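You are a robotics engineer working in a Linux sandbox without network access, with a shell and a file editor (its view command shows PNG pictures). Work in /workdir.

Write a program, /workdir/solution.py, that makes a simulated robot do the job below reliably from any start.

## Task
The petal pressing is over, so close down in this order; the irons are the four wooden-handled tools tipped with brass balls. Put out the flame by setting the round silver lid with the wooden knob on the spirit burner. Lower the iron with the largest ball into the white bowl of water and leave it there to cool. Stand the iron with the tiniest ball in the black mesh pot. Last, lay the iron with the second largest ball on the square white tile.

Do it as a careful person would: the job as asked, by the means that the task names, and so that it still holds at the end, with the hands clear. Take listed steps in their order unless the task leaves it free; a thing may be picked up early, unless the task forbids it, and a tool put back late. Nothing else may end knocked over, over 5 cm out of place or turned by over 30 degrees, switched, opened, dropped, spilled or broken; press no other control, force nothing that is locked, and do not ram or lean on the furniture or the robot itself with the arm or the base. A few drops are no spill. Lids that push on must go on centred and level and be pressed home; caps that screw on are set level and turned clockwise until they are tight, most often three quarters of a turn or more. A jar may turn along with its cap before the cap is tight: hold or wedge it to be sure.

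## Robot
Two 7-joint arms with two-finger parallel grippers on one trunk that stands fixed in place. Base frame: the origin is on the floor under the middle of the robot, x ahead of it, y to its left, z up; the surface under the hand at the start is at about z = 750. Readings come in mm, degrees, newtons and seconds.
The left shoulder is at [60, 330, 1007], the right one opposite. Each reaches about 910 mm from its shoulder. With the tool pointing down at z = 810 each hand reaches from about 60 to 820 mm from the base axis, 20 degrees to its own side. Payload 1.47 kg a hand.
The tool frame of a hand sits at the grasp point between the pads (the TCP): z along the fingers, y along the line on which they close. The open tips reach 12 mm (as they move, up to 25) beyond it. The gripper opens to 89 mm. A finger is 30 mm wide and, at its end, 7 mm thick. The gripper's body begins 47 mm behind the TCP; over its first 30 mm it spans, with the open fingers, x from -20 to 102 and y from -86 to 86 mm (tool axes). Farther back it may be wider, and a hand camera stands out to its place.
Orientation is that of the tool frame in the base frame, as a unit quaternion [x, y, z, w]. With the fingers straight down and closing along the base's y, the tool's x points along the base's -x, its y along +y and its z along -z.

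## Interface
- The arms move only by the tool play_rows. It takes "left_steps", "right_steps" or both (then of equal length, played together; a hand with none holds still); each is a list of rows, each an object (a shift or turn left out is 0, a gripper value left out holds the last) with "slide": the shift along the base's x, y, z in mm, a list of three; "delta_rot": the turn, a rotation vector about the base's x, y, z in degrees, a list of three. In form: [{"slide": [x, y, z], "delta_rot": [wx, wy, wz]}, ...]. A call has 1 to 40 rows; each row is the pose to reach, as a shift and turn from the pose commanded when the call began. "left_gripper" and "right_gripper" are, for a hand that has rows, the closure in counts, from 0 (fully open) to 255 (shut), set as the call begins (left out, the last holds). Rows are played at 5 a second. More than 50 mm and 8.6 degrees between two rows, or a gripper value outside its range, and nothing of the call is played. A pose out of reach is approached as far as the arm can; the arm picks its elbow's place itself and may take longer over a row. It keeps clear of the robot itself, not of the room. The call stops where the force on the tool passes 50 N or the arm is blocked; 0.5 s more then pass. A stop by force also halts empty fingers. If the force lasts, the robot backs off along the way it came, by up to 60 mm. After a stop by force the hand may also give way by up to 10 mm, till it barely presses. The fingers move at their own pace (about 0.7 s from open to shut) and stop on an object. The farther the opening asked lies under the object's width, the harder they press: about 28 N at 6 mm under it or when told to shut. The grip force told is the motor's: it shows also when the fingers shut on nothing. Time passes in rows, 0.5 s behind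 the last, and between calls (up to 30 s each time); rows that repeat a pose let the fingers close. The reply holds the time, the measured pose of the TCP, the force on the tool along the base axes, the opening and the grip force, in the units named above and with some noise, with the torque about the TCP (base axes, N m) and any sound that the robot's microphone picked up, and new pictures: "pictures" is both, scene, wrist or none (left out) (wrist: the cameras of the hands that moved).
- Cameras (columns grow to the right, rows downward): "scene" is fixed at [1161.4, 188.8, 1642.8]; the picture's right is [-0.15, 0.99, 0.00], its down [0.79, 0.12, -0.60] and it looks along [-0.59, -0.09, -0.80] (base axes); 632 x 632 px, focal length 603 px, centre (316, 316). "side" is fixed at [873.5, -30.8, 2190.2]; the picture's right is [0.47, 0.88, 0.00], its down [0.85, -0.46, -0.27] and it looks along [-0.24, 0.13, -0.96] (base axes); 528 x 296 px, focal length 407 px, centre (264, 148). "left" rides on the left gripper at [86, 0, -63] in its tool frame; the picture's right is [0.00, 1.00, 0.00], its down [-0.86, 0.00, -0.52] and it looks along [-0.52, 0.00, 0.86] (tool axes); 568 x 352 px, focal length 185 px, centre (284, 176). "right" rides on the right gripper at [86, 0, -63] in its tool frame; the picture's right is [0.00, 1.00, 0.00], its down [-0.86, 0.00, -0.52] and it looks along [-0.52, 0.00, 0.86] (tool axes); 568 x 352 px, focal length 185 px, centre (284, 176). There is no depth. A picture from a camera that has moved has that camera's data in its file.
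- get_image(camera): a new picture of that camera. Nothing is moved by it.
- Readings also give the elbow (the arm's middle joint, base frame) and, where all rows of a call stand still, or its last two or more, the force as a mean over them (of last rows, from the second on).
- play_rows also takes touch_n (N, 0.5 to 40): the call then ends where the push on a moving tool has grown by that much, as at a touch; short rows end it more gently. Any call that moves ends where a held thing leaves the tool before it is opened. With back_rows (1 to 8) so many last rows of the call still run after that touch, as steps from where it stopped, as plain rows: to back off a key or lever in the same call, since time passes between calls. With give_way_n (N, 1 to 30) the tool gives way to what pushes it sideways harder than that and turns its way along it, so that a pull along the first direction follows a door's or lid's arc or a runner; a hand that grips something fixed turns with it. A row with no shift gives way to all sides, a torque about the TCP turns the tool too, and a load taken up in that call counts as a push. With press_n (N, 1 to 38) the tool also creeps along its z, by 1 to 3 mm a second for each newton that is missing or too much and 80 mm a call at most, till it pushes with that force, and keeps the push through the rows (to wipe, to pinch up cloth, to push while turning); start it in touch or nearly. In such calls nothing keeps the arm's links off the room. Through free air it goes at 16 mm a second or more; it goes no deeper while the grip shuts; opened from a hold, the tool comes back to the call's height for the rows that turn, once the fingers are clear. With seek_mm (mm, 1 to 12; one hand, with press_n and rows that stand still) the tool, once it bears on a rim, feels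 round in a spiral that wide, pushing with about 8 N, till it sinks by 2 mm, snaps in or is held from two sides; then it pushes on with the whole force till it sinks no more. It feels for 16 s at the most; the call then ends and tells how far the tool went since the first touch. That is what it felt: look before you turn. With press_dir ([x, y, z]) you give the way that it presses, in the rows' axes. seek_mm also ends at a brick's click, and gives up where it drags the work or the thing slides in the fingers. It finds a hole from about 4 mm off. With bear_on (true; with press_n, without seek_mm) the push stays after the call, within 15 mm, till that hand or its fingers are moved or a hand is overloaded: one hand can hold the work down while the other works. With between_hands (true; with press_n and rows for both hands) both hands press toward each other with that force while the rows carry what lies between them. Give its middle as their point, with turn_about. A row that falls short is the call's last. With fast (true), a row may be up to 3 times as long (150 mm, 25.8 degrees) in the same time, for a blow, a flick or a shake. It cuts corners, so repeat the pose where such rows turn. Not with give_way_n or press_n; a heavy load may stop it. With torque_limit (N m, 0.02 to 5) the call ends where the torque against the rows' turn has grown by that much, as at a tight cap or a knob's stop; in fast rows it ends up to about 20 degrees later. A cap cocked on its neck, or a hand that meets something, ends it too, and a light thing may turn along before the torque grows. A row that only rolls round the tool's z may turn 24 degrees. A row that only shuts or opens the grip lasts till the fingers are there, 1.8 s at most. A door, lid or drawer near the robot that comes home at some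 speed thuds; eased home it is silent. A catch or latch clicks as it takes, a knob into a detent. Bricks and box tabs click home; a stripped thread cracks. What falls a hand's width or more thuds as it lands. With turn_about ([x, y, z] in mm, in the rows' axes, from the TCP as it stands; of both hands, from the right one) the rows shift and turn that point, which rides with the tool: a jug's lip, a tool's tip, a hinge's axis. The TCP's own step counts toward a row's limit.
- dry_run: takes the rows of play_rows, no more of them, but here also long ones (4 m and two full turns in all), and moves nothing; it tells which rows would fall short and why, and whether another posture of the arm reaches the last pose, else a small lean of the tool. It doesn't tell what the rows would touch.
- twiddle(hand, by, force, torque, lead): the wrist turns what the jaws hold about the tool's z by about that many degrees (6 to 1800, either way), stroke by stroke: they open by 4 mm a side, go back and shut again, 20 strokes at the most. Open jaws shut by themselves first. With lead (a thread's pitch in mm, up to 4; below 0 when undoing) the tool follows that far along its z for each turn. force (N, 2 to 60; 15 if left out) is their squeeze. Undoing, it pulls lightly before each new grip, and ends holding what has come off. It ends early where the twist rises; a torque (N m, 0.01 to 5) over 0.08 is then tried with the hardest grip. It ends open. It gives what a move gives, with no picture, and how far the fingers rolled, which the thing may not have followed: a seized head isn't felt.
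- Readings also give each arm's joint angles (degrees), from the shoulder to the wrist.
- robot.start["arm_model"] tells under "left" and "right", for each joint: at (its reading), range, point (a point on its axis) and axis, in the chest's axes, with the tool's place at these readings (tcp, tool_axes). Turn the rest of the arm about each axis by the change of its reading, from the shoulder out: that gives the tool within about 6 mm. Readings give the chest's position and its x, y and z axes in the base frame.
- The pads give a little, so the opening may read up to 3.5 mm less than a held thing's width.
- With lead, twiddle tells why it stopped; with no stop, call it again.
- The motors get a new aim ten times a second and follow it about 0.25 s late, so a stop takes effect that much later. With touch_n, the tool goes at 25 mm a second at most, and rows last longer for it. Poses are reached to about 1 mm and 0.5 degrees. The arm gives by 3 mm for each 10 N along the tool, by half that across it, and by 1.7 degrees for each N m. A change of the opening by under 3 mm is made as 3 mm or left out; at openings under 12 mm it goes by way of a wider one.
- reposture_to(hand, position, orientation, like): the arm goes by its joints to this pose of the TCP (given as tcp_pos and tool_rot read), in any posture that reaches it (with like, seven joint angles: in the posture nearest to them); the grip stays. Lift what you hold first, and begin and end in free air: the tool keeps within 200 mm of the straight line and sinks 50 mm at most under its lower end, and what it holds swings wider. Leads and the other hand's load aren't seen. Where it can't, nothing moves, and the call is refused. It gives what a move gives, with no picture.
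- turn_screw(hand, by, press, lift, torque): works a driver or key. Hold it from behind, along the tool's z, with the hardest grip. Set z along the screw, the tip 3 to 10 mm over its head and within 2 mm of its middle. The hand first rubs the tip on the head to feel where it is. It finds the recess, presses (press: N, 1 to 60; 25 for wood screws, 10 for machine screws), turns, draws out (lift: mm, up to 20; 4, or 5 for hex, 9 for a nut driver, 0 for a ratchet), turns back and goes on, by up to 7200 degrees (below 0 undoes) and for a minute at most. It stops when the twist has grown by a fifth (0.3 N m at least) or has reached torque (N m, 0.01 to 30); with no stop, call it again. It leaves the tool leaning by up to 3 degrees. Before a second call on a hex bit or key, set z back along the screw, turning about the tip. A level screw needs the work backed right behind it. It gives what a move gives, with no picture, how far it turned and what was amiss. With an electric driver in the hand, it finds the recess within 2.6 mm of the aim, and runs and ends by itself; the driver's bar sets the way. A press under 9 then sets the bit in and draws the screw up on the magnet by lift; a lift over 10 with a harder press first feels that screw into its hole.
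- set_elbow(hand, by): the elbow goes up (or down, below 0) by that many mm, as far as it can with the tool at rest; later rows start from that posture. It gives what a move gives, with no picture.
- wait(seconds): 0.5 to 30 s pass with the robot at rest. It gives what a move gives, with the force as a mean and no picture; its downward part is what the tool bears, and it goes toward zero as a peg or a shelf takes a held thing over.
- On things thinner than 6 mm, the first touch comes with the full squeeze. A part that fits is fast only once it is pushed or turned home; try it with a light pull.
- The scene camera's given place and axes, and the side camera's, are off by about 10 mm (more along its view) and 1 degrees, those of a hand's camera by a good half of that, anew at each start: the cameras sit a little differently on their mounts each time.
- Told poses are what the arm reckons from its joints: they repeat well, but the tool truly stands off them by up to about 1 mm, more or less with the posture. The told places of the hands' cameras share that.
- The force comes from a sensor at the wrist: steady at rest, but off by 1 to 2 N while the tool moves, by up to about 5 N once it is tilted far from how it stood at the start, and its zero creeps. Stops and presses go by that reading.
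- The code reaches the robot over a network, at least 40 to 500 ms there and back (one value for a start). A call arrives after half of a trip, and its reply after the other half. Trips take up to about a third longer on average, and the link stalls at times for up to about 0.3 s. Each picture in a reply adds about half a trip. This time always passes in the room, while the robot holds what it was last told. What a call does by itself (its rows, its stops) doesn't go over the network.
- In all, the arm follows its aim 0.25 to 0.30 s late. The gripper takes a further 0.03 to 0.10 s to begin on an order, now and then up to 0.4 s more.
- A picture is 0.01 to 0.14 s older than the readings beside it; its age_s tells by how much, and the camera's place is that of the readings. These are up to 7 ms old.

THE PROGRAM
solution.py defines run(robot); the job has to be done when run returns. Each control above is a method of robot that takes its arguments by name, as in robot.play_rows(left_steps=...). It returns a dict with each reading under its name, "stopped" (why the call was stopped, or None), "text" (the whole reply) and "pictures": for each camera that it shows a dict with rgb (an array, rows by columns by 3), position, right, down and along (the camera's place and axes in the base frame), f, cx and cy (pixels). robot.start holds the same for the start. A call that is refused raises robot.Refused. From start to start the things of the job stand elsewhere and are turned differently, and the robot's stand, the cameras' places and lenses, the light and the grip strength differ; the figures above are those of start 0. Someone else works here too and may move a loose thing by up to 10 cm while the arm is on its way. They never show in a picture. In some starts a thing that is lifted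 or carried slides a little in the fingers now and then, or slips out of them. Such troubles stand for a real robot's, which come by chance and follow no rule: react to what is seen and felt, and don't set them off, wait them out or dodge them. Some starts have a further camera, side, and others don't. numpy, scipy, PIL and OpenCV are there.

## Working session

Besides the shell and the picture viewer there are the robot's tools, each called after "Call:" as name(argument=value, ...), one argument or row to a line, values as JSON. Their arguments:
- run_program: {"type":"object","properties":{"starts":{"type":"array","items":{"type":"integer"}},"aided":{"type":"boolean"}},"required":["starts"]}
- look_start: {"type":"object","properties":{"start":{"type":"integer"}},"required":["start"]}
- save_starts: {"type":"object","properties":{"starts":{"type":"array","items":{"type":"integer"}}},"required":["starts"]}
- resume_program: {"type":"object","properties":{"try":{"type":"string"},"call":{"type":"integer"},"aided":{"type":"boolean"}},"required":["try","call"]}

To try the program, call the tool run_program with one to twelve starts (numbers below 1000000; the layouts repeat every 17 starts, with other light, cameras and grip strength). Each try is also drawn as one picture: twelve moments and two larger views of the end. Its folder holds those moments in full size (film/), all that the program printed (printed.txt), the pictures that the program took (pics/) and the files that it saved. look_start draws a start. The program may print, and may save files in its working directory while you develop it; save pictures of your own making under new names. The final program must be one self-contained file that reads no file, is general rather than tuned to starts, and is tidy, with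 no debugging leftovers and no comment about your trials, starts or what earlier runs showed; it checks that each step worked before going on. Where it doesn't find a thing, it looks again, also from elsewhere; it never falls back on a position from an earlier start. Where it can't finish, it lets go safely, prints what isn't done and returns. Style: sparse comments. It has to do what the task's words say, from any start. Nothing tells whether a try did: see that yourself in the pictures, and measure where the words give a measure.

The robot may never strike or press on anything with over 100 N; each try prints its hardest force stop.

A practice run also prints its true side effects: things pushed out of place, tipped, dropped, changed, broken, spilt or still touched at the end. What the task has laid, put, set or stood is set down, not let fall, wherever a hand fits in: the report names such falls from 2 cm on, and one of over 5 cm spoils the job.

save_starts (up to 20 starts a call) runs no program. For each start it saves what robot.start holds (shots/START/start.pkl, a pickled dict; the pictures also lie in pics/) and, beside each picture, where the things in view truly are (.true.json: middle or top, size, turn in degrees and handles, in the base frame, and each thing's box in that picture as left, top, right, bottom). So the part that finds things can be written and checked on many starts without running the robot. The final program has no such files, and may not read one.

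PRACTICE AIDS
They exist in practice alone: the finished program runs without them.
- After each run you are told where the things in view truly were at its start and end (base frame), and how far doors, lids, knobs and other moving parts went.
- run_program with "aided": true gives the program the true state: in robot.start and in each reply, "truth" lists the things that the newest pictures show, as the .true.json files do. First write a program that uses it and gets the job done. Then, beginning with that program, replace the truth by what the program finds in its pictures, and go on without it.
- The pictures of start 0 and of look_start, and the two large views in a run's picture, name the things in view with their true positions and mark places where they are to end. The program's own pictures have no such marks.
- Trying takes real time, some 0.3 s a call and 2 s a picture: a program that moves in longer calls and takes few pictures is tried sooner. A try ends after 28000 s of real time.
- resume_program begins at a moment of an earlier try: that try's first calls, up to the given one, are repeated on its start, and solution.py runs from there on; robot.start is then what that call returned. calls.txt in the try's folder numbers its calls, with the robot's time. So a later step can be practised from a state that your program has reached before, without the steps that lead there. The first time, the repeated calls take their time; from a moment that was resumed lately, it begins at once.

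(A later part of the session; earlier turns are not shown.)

Call:
run_program(
  starts=[6,7,8,9,10,11,12,13,14,15],
  aided=true,
)

```text
start 6: the program ran to its end; ended at 231 s after 194 calls; force stops 0; side effects: none; picture: runs/008_start6/film.png
truly, at the start (base frame, mm): snuffer lid middle [354.0, -49.0, 769.0], turned 87.0 degrees; spirit burner middle [399.0, -273.0, 776.0], turned 107.0 degrees; large ball iron middle [289.0, -166.0, 770.0], turned 124.0 degrees; water bowl middle [501.0, -102.0, 778.0], turned 87.0 degrees; tiny ball iron middle [288.0, 137.0, 763.0], turned 86.0 degrees; pen pot middle [864.0, -183.0, 799.0], turned 113.0 degrees; medium ball iron middle [341.0, 125.0, 764.0], turned 88.0 degrees; ceramic tile top [488.0, 99.0, 758.0], turned 87.0 degrees; dial middle [391.0, 280.0, 798.0], turned to 0.0 degrees (shut 0.0, open 355.0); ceramic tile middle [488.0, 99.0, 754.0], turned 87.0 degrees; kitchen timer middle [391.0, 280.0, 767.0], turned 87.0 degrees; sponge middle [492.0, 264.0, 766.0]; lighter trigger middle [616.0, 54.0, 760.0], slid to -0.0 (shut 0.0, open 8.0); long lighter middle [624.0, 39.0, 760.0], turned 87.0 degrees; silk petal middle [474.0, -325.0, 757.0], its own corners [[493.0, -340.0, 758.0], [498.0, -314.0, 757.0], [458.0, -305.0, 757.0], [456.0, -352.0, 760.0]], 100% lying open; glass board middle [365.0, -395.0, 753.0], turned 87.0 degrees
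truly, at the end (base frame, mm): snuffer lid middle [397.0, -273.0, 801.0], turned 91.0 degrees; spirit burner middle [399.0, -273.0, 776.0], turned 107.0 degrees; large ball iron middle [430.0, -120.0, 821.0], turned -166.0 degrees; water bowl middle [501.0, -102.0, 778.0], turned 87.0 degrees; tiny ball iron middle [861.0, -166.0, 835.0], turned 125.0 degrees; pen pot middle [865.0, -182.0, 799.0], turned 112.0 degrees; medium ball iron middle [489.0, 99.0, 772.0], turned 132.0 degrees; ceramic tile top [488.0, 99.0, 758.0], turned 87.0 degrees; silk petal middle [318.0, -488.0, 798.0], its own corners [[339.0, -509.0, 797.0], [341.0, -466.0, 799.0], [306.0, -451.0, 801.0], [298.0, -516.0, 797.0]], 100% lying open; pressing cushion middle [305.0, -460.0, 775.0]; silk petal middle [428.0, -450.0, 757.0], its own corners [[444.0, -471.0, 758.0], [441.0, -429.0, 758.0], [411.0, -427.0, 758.0], [406.0, -477.0, 756.0]], 100% lying open; silk petal middle [452.0, -447.0, 757.0], its own corners [[467.0, -470.0, 757.0], [472.0, -431.0, 757.0], [428.0, -422.0, 756.0], [436.0, -464.0, 756.0]], 100% lying open; silk petal middle [455.0, -435.0, 758.0], its own corners [[471.0, -457.0, 758.0], [471.0, -414.0, 759.0], [425.0, -424.0, 757.0], [437.0, -456.0, 757.0]], 100% lying open; glass board middle [365.0, -395.0, 753.0], turned 87.0 degrees; dial middle [391.0, 280.0, 798.0], turned to 0.0 degrees (shut 0.0, open 355.0); silk petal middle [478.0, -442.0, 756.0], its own corners [[491.0, -466.0, 757.0], [497.0, -424.0, 757.0], [446.0, -425.0, 756.0], [459.0, -462.0, 756.0]], 100% lying open
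truly, parts that move: dial turns from 0 (shut) to 355 (open) degrees: 0 at the start, 0 to 0 on the way, 0 at the end; lighter trigger slides from 0 (shut) to 8 (open) mm: -0 at the start, -0 to -0 on the way, -0 at the end
Done.

start 7: the program ran to its end; ended at 262 s after 187 calls; force stops 0; side effects: none; picture: runs/008_start7/film.png
truly, at the start (base frame, mm): snuffer lid middle [405.0, 74.0, 769.0], turned 87.0 degrees; spirit burner middle [451.0, -149.0, 776.0], turned 107.0 degrees; large ball iron middle [340.0, -44.0, 770.0], turned 125.0 degrees; water bowl middle [552.0, 22.0, 778.0], turned 87.0 degrees; tiny ball iron middle [337.0, 260.0, 763.0], turned 86.0 degrees; pen pot middle [797.0, -181.0, 799.0], turned -78.0 degrees; medium ball iron middle [390.0, 248.0, 764.0], turned 88.0 degrees; ceramic tile top [537.0, 223.0, 758.0], turned 87.0 degrees; ceramic tile middle [537.0, 223.0, 754.0], turned 87.0 degrees; dial middle [439.0, 403.0, 798.0], turned to 0.0 degrees (shut 0.0, open 355.0); kitchen timer middle [439.0, 403.0, 767.0], turned 87.0 degrees; glass board middle [417.0, -272.0, 753.0], turned 87.0 degrees; silk petal middle [371.0, -365.0, 798.0], its own corners [[392.0, -386.0, 797.0], [394.0, -343.0, 799.0], [359.0, -328.0, 801.0], [351.0, -393.0, 797.0]], 100% lying open; sponge middle [540.0, 388.0, 766.0]; pressing cushion middle [358.0, -337.0, 775.0]; silk petal middle [526.0, -201.0, 757.0], its own corners [[546.0, -216.0, 758.0], [550.0, -190.0, 757.0], [510.0, -181.0, 757.0], [509.0, -228.0, 760.0]], 100% lying open
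truly, at the end (base frame, mm): snuffer lid middle [450.0, -150.0, 801.0], turned 90.0 degrees; spirit burner middle [451.0, -149.0, 776.0], turned 107.0 degrees; large ball iron middle [480.0, 5.0, 822.0], turned -166.0 degrees; water bowl middle [552.0, 22.0, 778.0], turned 87.0 degrees; tiny ball iron middle [782.0, -176.0, 835.0], turned 141.0 degrees; pen pot middle [797.0, -181.0, 799.0], turned -78.0 degrees; medium ball iron middle [540.0, 221.0, 772.0], turned 132.0 degrees; ceramic tile top [537.0, 223.0, 758.0], turned 87.0 degrees; dial middle [439.0, 403.0, 798.0], turned to 0.0 degrees (shut 0.0, open 355.0); silk petal middle [371.0, -365.0, 798.0], its own corners [[392.0, -386.0, 797.0], [394.0, -343.0, 799.0], [359.0, -328.0, 801.0], [351.0, -393.0, 797.0]], 100% lying open; kitchen timer middle [439.0, 403.0, 767.0], turned 87.0 degrees; cupped petal middle [378.0, -556.0, 762.0], its own corners [[403.0, -574.0, 765.0], [398.0, -527.0, 764.0], [356.0, -544.0, 762.0], [354.0, -565.0, 772.0]], 96% lying open; pressing cushion middle [358.0, -337.0, 775.0]; cupped petal middle [400.0, -562.0, 757.0], its own corners [[414.0, -581.0, 762.0], [414.0, -529.0, 766.0], [381.0, -545.0, 756.0], [376.0, -582.0, 759.0]], 100% lying open; cupped petal middle [395.0, -570.0, 757.0], its own corners [[409.0, -591.0, 766.0], [421.0, -538.0, 768.0], [379.0, -552.0, 754.0], [375.0, -585.0, 761.0]], 100% lying open; cupped petal middle [393.0, -577.0, 759.0], its own corners [[399.0, -605.0, 771.0], [411.0, -548.0, 760.0], [376.0, -561.0, 754.0], [380.0, -595.0, 765.0]], 100% lying open
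truly, parts that move: dial turns from 0 (shut) to 355 (open) degrees: 0 at the start, 0 to 0 on the way, 0 at the end; lighter trigger slides from 0 (shut) to 8 (open) mm: -0 at the start, -0 to -0 on the way, -0 at the end
Done.

start 8: the program ran to its end; ended at 207 s after 187 calls; force stops 0; side effects: none; picture: runs/008_start8/film.png
truly, at the start (base frame, mm): snuffer lid middle [386.0, 14.0, 769.0], turned 87.0 degrees; spirit burner middle [431.0, -210.0, 776.0], turned 107.0 degrees; large ball iron middle [321.0, -104.0, 770.0], turned 125.0 degrees; water bowl middle [533.0, -39.0, 778.0], turned 87.0 degrees; tiny ball iron middle [319.0, 200.0, 763.0], turned 86.0 degrees; pen pot middle [898.0, 87.0, 799.0], turned 74.0 degrees; medium ball iron middle [372.0, 188.0, 764.0], turned 88.0 degrees; ceramic tile top [519.0, 162.0, 758.0], turned 87.0 degrees; dial middle [421.0, 343.0, 798.0], turned to 0.0 degrees (shut 0.0, open 355.0); silk petal middle [506.0, -261.0, 757.0], its own corners [[525.0, -276.0, 758.0], [530.0, -251.0, 757.0], [490.0, -242.0, 757.0], [488.0, -289.0, 760.0]], 100% lying open; silk petal middle [506.0, -293.0, 756.0], its own corners [[524.0, -310.0, 756.0], [527.0, -276.0, 756.0], [495.0, -275.0, 757.0], [479.0, -307.0, 757.0]], 100% lying open; small ball iron middle [572.0, -221.0, 763.0], turned 92.0 degrees; glass board middle [397.0, -332.0, 753.0], turned 87.0 degrees; ceramic tile middle [519.0, 162.0, 754.0], turned 87.0 degrees; kitchen timer middle [421.0, 343.0, 767.0], turned 87.0 degrees; silk petal middle [531.0, -305.0, 759.0], its own corners [[546.0, -325.0, 757.0], [553.0, -288.0, 757.0], [508.0, -292.0, 761.0], [515.0, -322.0, 757.0]], 100% lying open
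truly, at the end (base frame, mm): snuffer lid middle [429.0, -211.0, 801.0], turned 87.0 degrees; spirit burner middle [431.0, -210.0, 776.0], turned 107.0 degrees; large ball iron middle [462.0, -57.0, 821.0], turned -166.0 degrees; water bowl middle [533.0, -39.0, 778.0], turned 87.0 degrees; tiny ball iron middle [912.0, 96.0, 835.0], turned 60.0 degrees; pen pot middle [898.0, 87.0, 799.0], turned 74.0 degrees; medium ball iron middle [520.0, 160.0, 772.0], turned 131.0 degrees; ceramic tile top [519.0, 162.0, 758.0], turned 87.0 degrees; silk petal middle [350.0, -425.0, 798.0], its own corners [[371.0, -446.0, 797.0], [373.0, -403.0, 799.0], [339.0, -388.0, 801.0], [330.0, -453.0, 797.0]], 100% lying open; dial middle [421.0, 343.0, 798.0], turned to 0.0 degrees (shut 0.0, open 355.0); pressing cushion middle [337.0, -397.0, 775.0]; kitchen timer middle [421.0, 343.0, 767.0], turned 87.0 degrees; silk petal middle [460.0, -387.0, 757.0], its own corners [[477.0, -408.0, 758.0], [474.0, -366.0, 758.0], [443.0, -364.0, 758.0], [438.0, -414.0, 756.0]], 100% lying open; silk petal middle [485.0, -384.0, 757.0], its own corners [[500.0, -406.0, 757.0], [504.0, -368.0, 757.0], [460.0, -359.0, 756.0], [468.0, -400.0, 756.0]], 100% lying open; cupped petal middle [357.0, -616.0, 762.0], its own corners [[381.0, -634.0, 765.0], [377.0, -587.0, 764.0], [334.0, -604.0, 762.0], [333.0, -625.0, 772.0]], 96% lying open; silk petal middle [488.0, -372.0, 758.0], its own corners [[503.0, -394.0, 758.0], [503.0, -351.0, 759.0], [458.0, -361.0, 757.0], [469.0, -393.0, 757.0]], 100% lying open
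truly, parts that move: dial turns from 0 (shut) to 355 (open) degrees: 0 at the start, 0 to 0 on the way, 0 at the end; lighter trigger slides from 0 (shut) to 8 (open) mm: -0 at the start, -0 to -0 on the way, -0 at the end
Done.

start 9: the program ran to its end; ended at 224 s after 186 calls; force stops 0; side effects: none; picture: runs/008_start9/film.png
truly, at the start (base frame, mm): snuffer lid middle [364.0, 9.0, 769.0], turned 87.0 degrees; spirit burner middle [411.0, -215.0, 776.0], turned 107.0 degrees; large ball iron middle [300.0, -109.0, 770.0], turned 125.0 degrees; water bowl middle [512.0, -44.0, 778.0], turned 87.0 degrees; tiny ball iron middle [297.0, 194.0, 763.0], turned 86.0 degrees; pen pot middle [775.0, 64.0, 799.0], turned -54.0 degrees; medium ball iron middle [349.0, 182.0, 764.0], turned 88.0 degrees; ceramic tile top [497.0, 157.0, 758.0], turned 87.0 degrees; silk petal middle [486.0, -266.0, 757.0], its own corners [[505.0, -281.0, 758.0], [510.0, -256.0, 757.0], [470.0, -247.0, 757.0], [468.0, -294.0, 760.0]], 100% lying open; dial middle [399.0, 337.0, 798.0], turned to 0.0 degrees (shut 0.0, open 355.0); glass board middle [377.0, -338.0, 753.0], turned 87.0 degrees; silk petal middle [486.0, -298.0, 756.0], its own corners [[504.0, -315.0, 756.0], [507.0, -281.0, 756.0], [475.0, -280.0, 757.0], [459.0, -312.0, 757.0]], 100% lying open; ceramic tile middle [497.0, 157.0, 754.0], turned 87.0 degrees; small ball iron middle [552.0, -226.0, 763.0], turned 92.0 degrees; silk petal middle [331.0, -430.0, 798.0], its own corners [[352.0, -451.0, 797.0], [354.0, -408.0, 799.0], [319.0, -394.0, 801.0], [311.0, -459.0, 797.0]], 100% lying open; silk petal middle [511.0, -309.0, 759.0], its own corners [[526.0, -330.0, 757.0],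 [533.0, -293.0, 757.0], [488.0, -297.0, 761.0], [495.0, -327.0, 757.0]], 100% lying open
truly, at the end (base frame, mm): snuffer lid middle [409.0, -216.0, 801.0], turned 87.0 degrees; spirit burner middle [411.0, -215.0, 776.0], turned 107.0 degrees; large ball iron middle [440.0, -63.0, 822.0], turned -165.0 degrees; water bowl middle [511.0, -44.0, 778.0], turned 87.0 degrees; tiny ball iron middle [791.0, 72.0, 835.0], turned 51.0 degrees; pen pot middle [776.0, 65.0, 799.0], turned -54.0 degrees; medium ball iron middle [499.0, 157.0, 772.0], turned 132.0 degrees; ceramic tile top [497.0, 157.0, 758.0], turned 87.0 degrees; silk petal middle [331.0, -430.0, 798.0], its own corners [[352.0, -451.0, 797.0], [354.0, -408.0, 799.0], [319.0, -394.0, 801.0], [311.0, -459.0, 797.0]], 100% lying open; dial middle [399.0, 337.0, 798.0], turned to 0.0 degrees (shut 0.0, open 355.0); pressing cushion middle [317.0, -402.0, 775.0]; silk petal middle [440.0, -392.0, 757.0], its own corners [[457.0, -413.0, 758.0], [454.0, -371.0, 758.0], [423.0, -369.0, 758.0], [419.0, -420.0, 756.0]], 100% lying open; kitchen timer middle [399.0, 337.0, 767.0], turned 87.0 degrees; silk petal middle [465.0, -389.0, 757.0], its own corners [[480.0, -411.0, 757.0], [484.0, -373.0, 757.0], [440.0, -364.0, 756.0], [448.0, -406.0, 756.0]], 100% lying open; silk petal middle [468.0, -377.0, 758.0], its own corners [[483.0, -399.0, 758.0], [484.0, -356.0, 759.0], [438.0, -366.0, 757.0], [449.0, -398.0, 757.0]], 100% lying open; glass board middle [377.0, -338.0, 753.0], turned 87.0 degrees
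truly, parts that move: dial turns from 0 (shut) to 355 (open) degrees: 0 at the start, 0 to 0 on the way, 0 at the end; lighter trigger slides from 0 (shut) to 8 (open) mm: -0 at the start, -0 to -0 on the way, -0 at the end
Done.

start 10: the program ran to its end; ended at 202 s after 181 calls; force stops 0; side effects: none; picture: runs/008_start10/film.png
truly, at the start (base frame, mm): snuffer lid middle [409.0, -58.0, 769.0], turned 88.0 degrees; spirit burner middle [457.0, -281.0, 776.0], turned 108.0 degrees; large ball iron middle [345.0, -176.0, 770.0], turned 125.0 degrees; water bowl middle [557.0, -109.0, 778.0], turned 88.0 degrees; tiny ball iron middle [340.0, 127.0, 763.0], turned 87.0 degrees; pen pot middle [878.0, -39.0, 799.0], turned -166.0 degrees; medium ball iron middle [393.0, 116.0, 764.0], turned 88.0 degrees; ceramic tile top [540.0, 92.0, 758.0], turned 88.0 degrees; dial middle [441.0, 271.0, 798.0], turned to 0.0 degrees (shut 0.0, open 355.0); kitchen timer middle [441.0, 271.0, 767.0], turned 88.0 degrees; ceramic tile middle [540.0, 92.0, 754.0], turned 88.0 degrees; sponge middle [542.0, 257.0, 766.0]; silk petal middle [532.0, -332.0, 757.0], its own corners [[552.0, -346.0, 758.0], [556.0, -321.0, 757.0], [516.0, -312.0, 757.0], [515.0, -359.0, 760.0]], 100% lying open; glass board middle [424.0, -404.0, 753.0], turned 88.0 degrees; silk petal middle [379.0, -497.0, 798.0], its own corners [[400.0, -517.0, 797.0], [401.0, -474.0, 799.0], [366.0, -460.0, 801.0], [359.0, -525.0, 797.0]], 100% lying open; silk petal middle [533.0, -363.0, 756.0], its own corners [[551.0, -380.0, 756.0], [554.0, -346.0, 756.0], [522.0, -345.0, 757.0], [506.0, -378.0, 757.0]], 100% lying open
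truly, at the end (base frame, mm): snuffer lid middle [456.0, -282.0, 801.0], turned 87.0 degrees; spirit burner middle [457.0, -280.0, 776.0], turned 108.0 degrees; large ball iron middle [486.0, -127.0, 821.0], turned -166.0 degrees; water bowl middle [557.0, -109.0, 778.0], turned 88.0 degrees; tiny ball iron middle [879.0, -18.0, 841.0], turned 84.0 degrees; pen pot middle [878.0, -39.0, 799.0], turned -166.0 degrees; medium ball iron middle [542.0, 90.0, 772.0], turned 133.0 degrees; ceramic tile top [540.0, 92.0, 758.0], turned 88.0 degrees; silk petal middle [379.0, -497.0, 798.0], its own corners [[400.0, -517.0, 797.0], [401.0, -474.0, 799.0], [366.0, -460.0, 801.0], [359.0, -525.0, 797.0]], 100% lying open; pressing cushion middle [365.0, -469.0, 775.0]; glass board middle [424.0, -404.0, 753.0], turned 88.0 degrees; silk petal middle [488.0, -458.0, 757.0], its own corners [[505.0, -478.0, 758.0], [501.0, -436.0, 758.0], [471.0, -435.0, 758.0], [466.0, -485.0, 756.0]], 100% lying open; dial middle [441.0, 271.0, 798.0], turned to 0.0 degrees (shut 0.0, open 355.0); silk petal middle [512.0, -455.0, 757.0], its own corners [[527.0, -477.0, 757.0], [531.0, -438.0, 757.0], [488.0, -430.0, 756.0], [496.0, -471.0, 756.0]], 100% lying open; silk petal middle [515.0, -442.0, 758.0], its own corners [[531.0, -464.0, 758.0], [531.0, -421.0, 759.0], [485.0, -432.0, 757.0], [497.0, -463.0, 757.0]], 100% lying open; silk petal middle [538.0, -449.0, 756.0], its own corners [[552.0, -473.0, 757.0], [557.0, -431.0, 757.0], [506.0, -433.0, 756.0], [520.0, -469.0, 756.0]], 100% lying open
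truly, parts that move: dial turns from 0 (shut) to 355 (open) degrees: 0 at the start, 0 to 0 on the way, 0 at the end; lighter trigger slides from 0 (shut) to 8 (open) mm: -0 at the start, -0 to -0 on the way, -0 at the end
Done.

start 11: the program ran to its end; ended at 250 s after 183 calls; force stops 0; side effects: none; picture: runs/008_start11/film.png
truly, at the start (base frame, mm): snuffer lid middle [336.0, 49.0, 769.0], turned 88.0 degrees; spirit burner middle [384.0, -174.0, 776.0], turned 108.0 degrees; large ball iron middle [272.0, -69.0, 770.0], turned 125.0 degrees; water bowl middle [469.0, -2.0, 778.0], turned 1.0 degrees; tiny ball iron middle [266.0, 234.0, 763.0], turned 87.0 degrees; pen pot middle [818.0, -170.0, 799.0], turned -166.0 degrees; medium ball iron middle [319.0, 223.0, 764.0], turned 89.0 degrees; ceramic tile top [467.0, 199.0, 758.0], turned 88.0 degrees; silk petal middle [460.0, -225.0, 757.0], its own corners [[479.0, -239.0, 758.0], [484.0, -214.0, 757.0], [443.0, -205.0, 757.0], [442.0, -252.0, 760.0]], 100% lying open; silk petal middle [460.0, -256.0, 756.0], its own corners [[478.0, -273.0, 756.0], [481.0, -239.0, 756.0], [449.0, -238.0, 757.0], [434.0, -271.0, 757.0]], 100% lying open; small ball iron middle [525.0, -184.0, 763.0], turned 93.0 degrees; glass board middle [352.0, -297.0, 753.0], turned 88.0 degrees; silk petal middle [485.0, -267.0, 759.0], its own corners [[501.0, -288.0, 757.0], [507.0, -250.0, 757.0], [462.0, -256.0, 761.0], [469.0, -285.0, 757.0]], 100% lying open; silk petal middle [487.0, -272.0, 756.0], its own corners [[503.0, -293.0, 756.0], [508.0, -251.0, 756.0], [467.0, -251.0, 757.0], [466.0, -288.0, 756.0]], 100% lying open; silk petal middle [306.0, -390.0, 798.0], its own corners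 [[327.0, -411.0, 797.0], [329.0, -368.0, 799.0], [294.0, -354.0, 801.0], [286.0, -418.0, 797.0]], 100% lying open; silk petal middle [443.0, -335.0, 758.0], its own corners [[458.0, -357.0, 758.0], [458.0, -314.0, 759.0], [413.0, -325.0, 757.0], [425.0, -357.0, 757.0]], 100% lying open
truly, at the end (base frame, mm): snuffer lid middle [381.0, -174.0, 801.0], turned 88.0 degrees; spirit burner middle [384.0, -174.0, 776.0], turned 108.0 degrees; large ball iron middle [404.0, -39.0, 822.0], turned -150.0 degrees; water bowl middle [468.0, -2.0, 778.0], turned 1.0 degrees; tiny ball iron middle [799.0, -168.0, 836.0], turned 142.0 degrees; pen pot middle [818.0, -170.0, 799.0], turned -166.0 degrees; medium ball iron middle [468.0, 197.0, 772.0], turned 133.0 degrees; ceramic tile top [467.0, 199.0, 758.0], turned 88.0 degrees; dial middle [367.0, 378.0, 798.0], turned to 0.0 degrees (shut 0.0, open 355.0); silk petal middle [306.0, -390.0, 798.0], its own corners [[327.0, -411.0, 797.0], [329.0, -368.0, 799.0], [294.0, -354.0, 801.0], [286.0, -418.0, 797.0]], 100% lying open; kitchen timer middle [367.0, 378.0, 767.0], turned 88.0 degrees; pressing cushion middle [292.0, -362.0, 775.0]; sponge middle [469.0, 364.0, 766.0]; cupped petal middle [315.0, -581.0, 762.0], its own corners [[340.0, -599.0, 765.0], [335.0, -552.0, 764.0], [293.0, -569.0, 762.0], [291.0, -590.0, 772.0]], 96% lying open; silk petal middle [415.0, -351.0, 757.0], its own corners [[432.0, -371.0, 758.0], [429.0, -329.0, 758.0], [398.0, -328.0, 758.0], [394.0, -378.0, 756.0]], 100% lying open; cupped petal middle [336.0, -587.0, 757.0], its own corners [[351.0, -606.0, 762.0], [350.0, -554.0, 766.0], [318.0, -571.0, 756.0], [313.0, -607.0, 759.0]], 100% lying open
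truly, parts that move: dial turns from 0 (shut) to 355 (open) degrees: 0 at the start, 0 to 0 on the way, 0 at the end; lighter trigger slides from 0 (shut) to 8 (open) mm: -0 at the start, -0 to -0 on the way, -0 at the end
Done.

start 12: the program ran to its end; ended at 205 s after 181 calls; force stops 0; side effects: none; picture: runs/008_start12/film.png
truly, at the start (base frame, mm): snuffer lid middle [377.0, 25.0, 769.0], turned 85.0 degrees; spirit burner middle [415.0, -200.0, 776.0], turned 105.0 degrees; large ball iron middle [308.0, -90.0, 770.0], turned 123.0 degrees; water bowl middle [494.0, -10.0, 778.0], turned -85.0 degrees; tiny ball iron middle [316.0, 213.0, 763.0], turned 84.0 degrees; pen pot middle [754.0, -8.0, 799.0], turned 129.0 degrees; medium ball iron middle [369.0, 200.0, 764.0], turned 86.0 degrees; ceramic tile top [515.0, 169.0, 758.0], turned 85.0 degrees; dial middle [424.0, 352.0, 798.0], turned to 0.0 degrees (shut 0.0, open 355.0); silk petal middle [488.0, -254.0, 757.0], its own corners [[507.0, -270.0, 758.0], [513.0, -244.0, 757.0], [473.0, -234.0, 757.0], [469.0, -281.0, 760.0]], 100% lying open; silk petal middle [487.0, -285.0, 756.0], its own corners [[504.0, -303.0, 756.0], [509.0, -269.0, 756.0], [477.0, -267.0, 757.0], [460.0, -299.0, 757.0]], 100% lying open; small ball iron middle [555.0, -216.0, 763.0], turned 90.0 degrees; silk petal middle [511.0, -298.0, 759.0], its own corners [[526.0, -319.0, 757.0], [534.0, -282.0, 757.0], [489.0, -285.0, 761.0], [495.0, -315.0, 757.0]], 100% lying open; glass board middle [377.0, -321.0, 753.0], turned 85.0 degrees; silk petal middle [513.0, -302.0, 756.0], its own corners [[528.0, -325.0, 756.0], [535.0, -282.0, 756.0], [494.0, -281.0, 757.0], [491.0, -318.0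, 756.0]], 100% lying open; ceramic tile middle [515.0, 169.0, 754.0], turned 85.0 degrees
truly, at the end (base frame, mm): snuffer lid middle [416.0, -200.0, 801.0], turned 84.0 degrees; spirit burner middle [415.0, -200.0, 776.0], turned 105.0 degrees; large ball iron middle [430.0, -44.0, 821.0], turned -151.0 degrees; water bowl middle [494.0, -11.0, 778.0], turned -85.0 degrees; tiny ball iron middle [769.0, 1.0, 835.0], turned 50.0 degrees; pen pot middle [755.0, -8.0, 799.0], turned 129.0 degrees; medium ball iron middle [517.0, 168.0, 772.0], turned 130.0 degrees; ceramic tile top [515.0, 169.0, 758.0], turned 85.0 degrees; silk petal middle [327.0, -412.0, 798.0], its own corners [[347.0, -434.0, 797.0], [350.0, -391.0, 799.0], [316.0, -375.0, 801.0], [306.0, -439.0, 797.0]], 100% lying open; dial middle [424.0, 352.0, 798.0], turned to 0.0 degrees (shut 0.0, open 355.0); pressing cushion middle [314.0, -384.0, 775.0]; kitchen timer middle [424.0, 352.0, 767.0], turned 85.0 degrees; silk petal middle [438.0, -378.0, 757.0], its own corners [[454.0, -399.0, 758.0], [452.0, -357.0, 758.0], [422.0, -354.0, 758.0], [415.0, -405.0, 756.0]], 100% lying open; silk petal middle [462.0, -376.0, 757.0], its own corners [[477.0, -399.0, 757.0], [482.0, -360.0, 757.0], [439.0, -350.0, 756.0], [445.0, -392.0, 756.0]], 100% lying open; cupped petal middle [327.0, -603.0, 762.0], its own corners [[351.0, -622.0, 765.0], [348.0, -575.0, 764.0], [305.0, -590.0, 762.0], [302.0, -611.0, 772.0]], 96% lying open; silk petal middle [466.0, -364.0, 758.0], its own corners [[480.0, -386.0, 758.0], [482.0, -343.0, 759.0], [436.0, -352.0, 757.0], [447.0, -384.0, 757.0]], 100% lying open
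truly, parts that move: dial turns from 0 (shut) to 355 (open) degrees: 0 at the start, 0 to 0 on the way, 0 at the end; lighter trigger slides from 0 (shut) to 8 (open) mm: -0 at the start, -0 to -0 on the way, -0 at the end
Done.

start 13: the program ran to its end; ended at 249 s after 220 calls; force stops 0; side effects: none; picture: runs/008_start13/film.png
truly, at the start (base frame, mm): snuffer lid middle [313.0, 79.0, 769.0], turned 90.0 degrees; spirit burner middle [369.0, -142.0, 776.0], turned 110.0 degrees; large ball iron middle [254.0, -41.0, 770.0], turned 127.0 degrees; water bowl middle [462.0, 34.0, 778.0], turned 90.0 degrees; tiny ball iron middle [237.0, 261.0, 763.0], turned 89.0 degrees; pen pot middle [758.0, -9.0, 799.0], turned 25.0 degrees; medium ball iron middle [290.0, 252.0, 764.0], turned 91.0 degrees; ceramic tile top [438.0, 234.0, 758.0], turned 90.0 degrees; ceramic tile middle [438.0, 234.0, 754.0], turned 90.0 degrees; dial middle [332.0, 409.0, 798.0], turned to 0.0 degrees (shut 0.0, open 355.0); sponge middle [434.0, 399.0, 766.0]; kitchen timer middle [332.0, 409.0, 767.0], turned 90.0 degrees; lighter trigger middle [568.0, 195.0, 760.0], slid to -0.0 (shut 0.0, open 8.0); long lighter middle [577.0, 181.0, 760.0], turned 90.0 degrees; silk petal middle [447.0, -190.0, 757.0], its own corners [[467.0, -204.0, 758.0], [470.0, -178.0, 757.0], [430.0, -171.0, 757.0], [430.0, -218.0, 760.0]], 100% lying open; silk petal middle [449.0, -221.0, 756.0], its own corners [[467.0, -237.0, 756.0], [469.0, -203.0, 756.0], [437.0, -203.0, 757.0], [422.0, -237.0, 757.0]], 100% lying open
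truly, at the end (base frame, mm): snuffer lid middle [370.0, -142.0, 801.0], turned 90.0 degrees; spirit burner middle [370.0, -142.0, 776.0], turned 110.0 degrees; large ball iron middle [399.0, -3.0, 821.0], turned -150.0 degrees; water bowl middle [462.0, 34.0, 778.0], turned 90.0 degrees; tiny ball iron middle [773.0, -3.0, 834.0], turned 25.0 degrees; pen pot middle [759.0, -9.0, 799.0], turned 25.0 degrees; medium ball iron middle [439.0, 232.0, 772.0], turned 135.0 degrees; ceramic tile top [438.0, 234.0, 758.0], turned 90.0 degrees; dial middle [332.0, 409.0, 798.0], turned to 0.0 degrees (shut 0.0, open 355.0); silk petal middle [300.0, -361.0, 798.0], its own corners [[321.0, -381.0, 797.0], [321.0, -338.0, 799.0], [286.0, -325.0, 801.0], [281.0, -390.0, 797.0]], 100% lying open; kitchen timer middle [332.0, 409.0, 767.0], turned 90.0 degrees; sponge middle [434.0, 399.0, 766.0]; cupped petal middle [315.0, -551.0, 762.0], its own corners [[341.0, -568.0, 765.0], [334.0, -521.0, 764.0], [292.0, -540.0, 762.0], [292.0, -561.0, 772.0]], 96% lying open; cupped petal middle [337.0, -556.0, 757.0], its own corners [[352.0, -574.0, 762.0], [349.0, -523.0, 766.0], [317.0, -541.0, 756.0], [314.0, -578.0, 759.0]], 100% lying open; cupped petal middle [333.0, -565.0, 757.0], its own corners [[348.0, -585.0, 766.0], [357.0, -532.0, 768.0], [316.0, -548.0, 754.0], [313.0, -580.0, 761.0]], 100% lying open; cupped petal middle [331.0, -572.0, 759.0], its own corners [[338.0, -600.0, 771.0], [347.0, -542.0, 760.0], [314.0, -557.0, 754.0], [319.0, -591.0, 765.0]], 100% lying open
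truly, parts that move: dial turns from 0 (shut) to 355 (open) degrees: 0 at the start, 0 to 0 on the way, 0 at the end; lighter trigger slides from 0 (shut) to 8 (open) mm: -0 at the start, -0 to -0 on the way, -0 at the end
tiny iron to the pot: the tiny iron slipped out of the fingers
Done.

start 14: the program ran to its end; ended at 215 s after 189 calls; force stops 0; side effects: none; picture: runs/008_start14/film.png
truly, at the start (base frame, mm): snuffer lid middle [328.0, -70.0, 769.0], turned 88.0 degrees; spirit burner middle [376.0, -293.0, 776.0], turned 108.0 degrees; large ball iron middle [264.0, -188.0, 770.0], turned 125.0 degrees; water bowl middle [476.0, -122.0, 778.0], turned 88.0 degrees; tiny ball iron middle [259.0, 115.0, 763.0], turned 87.0 degrees; pen pot middle [808.0, -147.0, 799.0], turned 81.0 degrees; medium ball iron middle [312.0, 104.0, 764.0], turned 88.0 degrees; ceramic tile top [459.0, 79.0, 758.0], turned 88.0 degrees; ceramic tile middle [459.0, 79.0, 754.0], turned 88.0 degrees; dial middle [360.0, 259.0, 798.0], turned to 0.0 degrees (shut 0.0, open 355.0); silk petal middle [451.0, -344.0, 757.0], its own corners [[470.0, -359.0, 758.0], [475.0, -334.0, 757.0], [435.0, -325.0, 757.0], [434.0, -372.0, 760.0]], 100% lying open; small ball iron middle [517.0, -303.0, 763.0], turned 93.0 degrees; silk petal middle [452.0, -376.0, 756.0], its own corners [[469.0, -392.0, 756.0], [472.0, -359.0, 756.0], [440.0, -357.0, 757.0], [425.0, -390.0, 757.0]], 100% lying open; kitchen timer middle [360.0, 259.0, 767.0], turned 88.0 degrees; sponge middle [461.0, 244.0, 766.0]; silk petal middle [476.0, -387.0, 759.0], its own corners [[492.0, -407.0, 757.0], [498.0, -370.0, 757.0], [453.0, -375.0, 761.0], [460.0, -405.0, 757.0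]], 100% lying open
truly, at the end (base frame, mm): snuffer lid middle [374.0, -294.0, 801.0], turned 88.0 degrees; spirit burner middle [375.0, -293.0, 776.0], turned 108.0 degrees; large ball iron middle [405.0, -142.0, 822.0], turned -164.0 degrees; water bowl middle [475.0, -122.0, 778.0], turned 87.0 degrees; tiny ball iron middle [820.0, -134.0, 834.0], turned 59.0 degrees; pen pot middle [809.0, -146.0, 799.0], turned 81.0 degrees; medium ball iron middle [460.0, 79.0, 772.0], turned 132.0 degrees; ceramic tile top [459.0, 79.0, 758.0], turned 88.0 degrees; silk petal middle [297.0, -509.0, 798.0], its own corners [[318.0, -530.0, 797.0], [320.0, -487.0, 799.0], [285.0, -473.0, 801.0], [277.0, -538.0, 797.0]], 100% lying open; pressing cushion middle [283.0, -481.0, 775.0]; silk petal middle [406.0, -471.0, 757.0], its own corners [[423.0, -491.0, 758.0], [420.0, -449.0, 758.0], [389.0, -447.0, 758.0], [385.0, -498.0, 756.0]], 100% lying open; silk petal middle [434.0, -455.0, 758.0], its own corners [[449.0, -477.0, 758.0], [449.0, -433.0, 759.0], [404.0, -444.0, 757.0], [416.0, -476.0, 757.0]], 100% lying open; silk petal middle [431.0, -467.0, 757.0], its own corners [[446.0, -489.0, 757.0], [450.0, -450.0, 757.0], [406.0, -442.0, 756.0], [415.0, -484.0, 756.0]], 100% lying open; silk petal middle [457.0, -461.0, 756.0], its own corners [[470.0, -485.0, 757.0], [475.0, -443.0, 757.0], [425.0, -445.0, 756.0], [438.0, -482.0, 756.0]], 100% lying open; glass board middle [343.0, -416.0, 753.0], turned 88.0 degrees; silk petal middle [476.0, -387.0, 759.0], its own corners [[492.0, -407.0, 757.0], [498.0, -370.0, 757.0], [453.0, -375.0, 761.0], [460.0, -405.0, 757.0]], 100% lying open
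truly, parts that move: dial turns from 0 (shut) to 355 (open) degrees: 0 at the start, 0 to 0 on the way, 0 at the end; lighter trigger slides from 0 (shut) to 8 (open) mm: -0 at the start, -0 to -0 on the way, -0 at the end
Done.

start 15: the program ran to its end; ended at 227 s after 183 calls; force stops 0; side effects: none; picture: runs/008_start15/film.png
truly, at the start (base frame, mm): snuffer lid middle [372.0, -19.0, 769.0], turned 93.0 degrees; spirit burner middle [440.0, -237.0, 776.0], turned 113.0 degrees; large ball iron middle [319.0, -143.0, 770.0], turned 130.0 degrees; water bowl middle [524.0, -57.0, 778.0], turned 93.0 degrees; tiny ball iron middle [288.0, 159.0, 763.0], turned 92.0 degrees; pen pot middle [850.0, -21.0, 799.0], turned 129.0 degrees; medium ball iron middle [341.0, 153.0, 764.0], turned 93.0 degrees; ceramic tile top [490.0, 141.0, 758.0], turned 93.0 degrees; dial middle [376.0, 311.0, 798.0], turned to 0.0 degrees (shut 0.0, open 355.0); silk petal middle [519.0, -281.0, 757.0], its own corners [[540.0, -294.0, 758.0], [542.0, -269.0, 757.0], [501.0, -264.0, 757.0], [504.0, -310.0, 760.0]], 100% lying open; glass board middle [417.0, -362.0, 753.0], turned 93.0 degrees; silk petal middle [522.0, -313.0, 756.0], its own corners [[541.0, -328.0, 756.0], [542.0, -294.0, 756.0], [510.0, -296.0, 757.0], [497.0, -330.0, 757.0]], 100% lying open; silk petal middle [380.0, -459.0, 798.0], its own corners [[403.0, -478.0, 797.0], [401.0, -435.0, 799.0], [365.0, -424.0, 801.0], [363.0, -489.0, 797.0]], 100% lying open; pressing cushion middle [364.0, -433.0, 775.0]; silk petal middle [548.0, -322.0, 759.0], its own corners [[565.0, -341.0, 757.0], [568.0, -303.0, 757.0], [524.0, -312.0, 761.0], [534.0, -341.0, 757.0]], 100% lying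 open; silk petal middle [550.0, -326.0, 756.0], its own corners [[568.0, -346.0, 756.0], [570.0, -303.0, 756.0], [528.0, -307.0, 757.0], [530.0, -344.0, 756.0]], 100% lying open
truly, at the end (base frame, mm): snuffer lid middle [439.0, -238.0, 801.0], turned 95.0 degrees; spirit burner middle [440.0, -237.0, 776.0], turned 113.0 degrees; large ball iron middle [461.0, -94.0, 822.0], turned -150.0 degrees; water bowl middle [524.0, -58.0, 778.0], turned 93.0 degrees; tiny ball iron middle [857.0, -7.0, 834.0], turned 77.0 degrees; pen pot middle [850.0, -21.0, 799.0], turned 129.0 degrees; medium ball iron middle [491.0, 140.0, 772.0], turned 138.0 degrees; ceramic tile top [490.0, 141.0, 758.0], turned 93.0 degrees; silk petal middle [380.0, -459.0, 798.0], its own corners [[403.0, -478.0, 797.0], [401.0, -435.0, 799.0], [365.0, -424.0, 801.0], [363.0, -489.0, 797.0]], 100% lying open; pressing cushion middle [364.0, -433.0, 775.0]; dial middle [376.0, 311.0, 798.0], turned to 0.0 degrees (shut 0.0, open 355.0); silk petal middle [486.0, -411.0, 757.0], its own corners [[504.0, -430.0, 758.0], [497.0, -388.0, 758.0], [466.0, -389.0, 758.0], [466.0, -440.0, 756.0]], 100% lying open; glass board middle [417.0, -362.0, 753.0], turned 93.0 degrees; kitchen timer middle [376.0, 311.0, 767.0], turned 93.0 degrees; silk petal middle [510.0, -406.0, 757.0], its own corners [[527.0, -426.0, 757.0], [527.0, -387.0, 757.0], [483.0, -383.0, 756.0], [495.0, -423.0, 756.0]], 100% lying open; silk petal middle [512.0, -393.0, 758.0], its own corners [[529.0, -414.0, 758.0], [525.0, -370.0, 759.0], [481.0, -385.0, 757.0], [495.0, -416.0, 757.0]], 100% lying open
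truly, parts that move: dial turns from 0 (shut) to 355 (open) degrees: 0 at the start, 0 to 0 on the way, 0 at the end; lighter trigger slides from 0 (shut) to 8 (open) mm: -0 at the start, -0 to -0 on the way, -0 at the end
Done.
```

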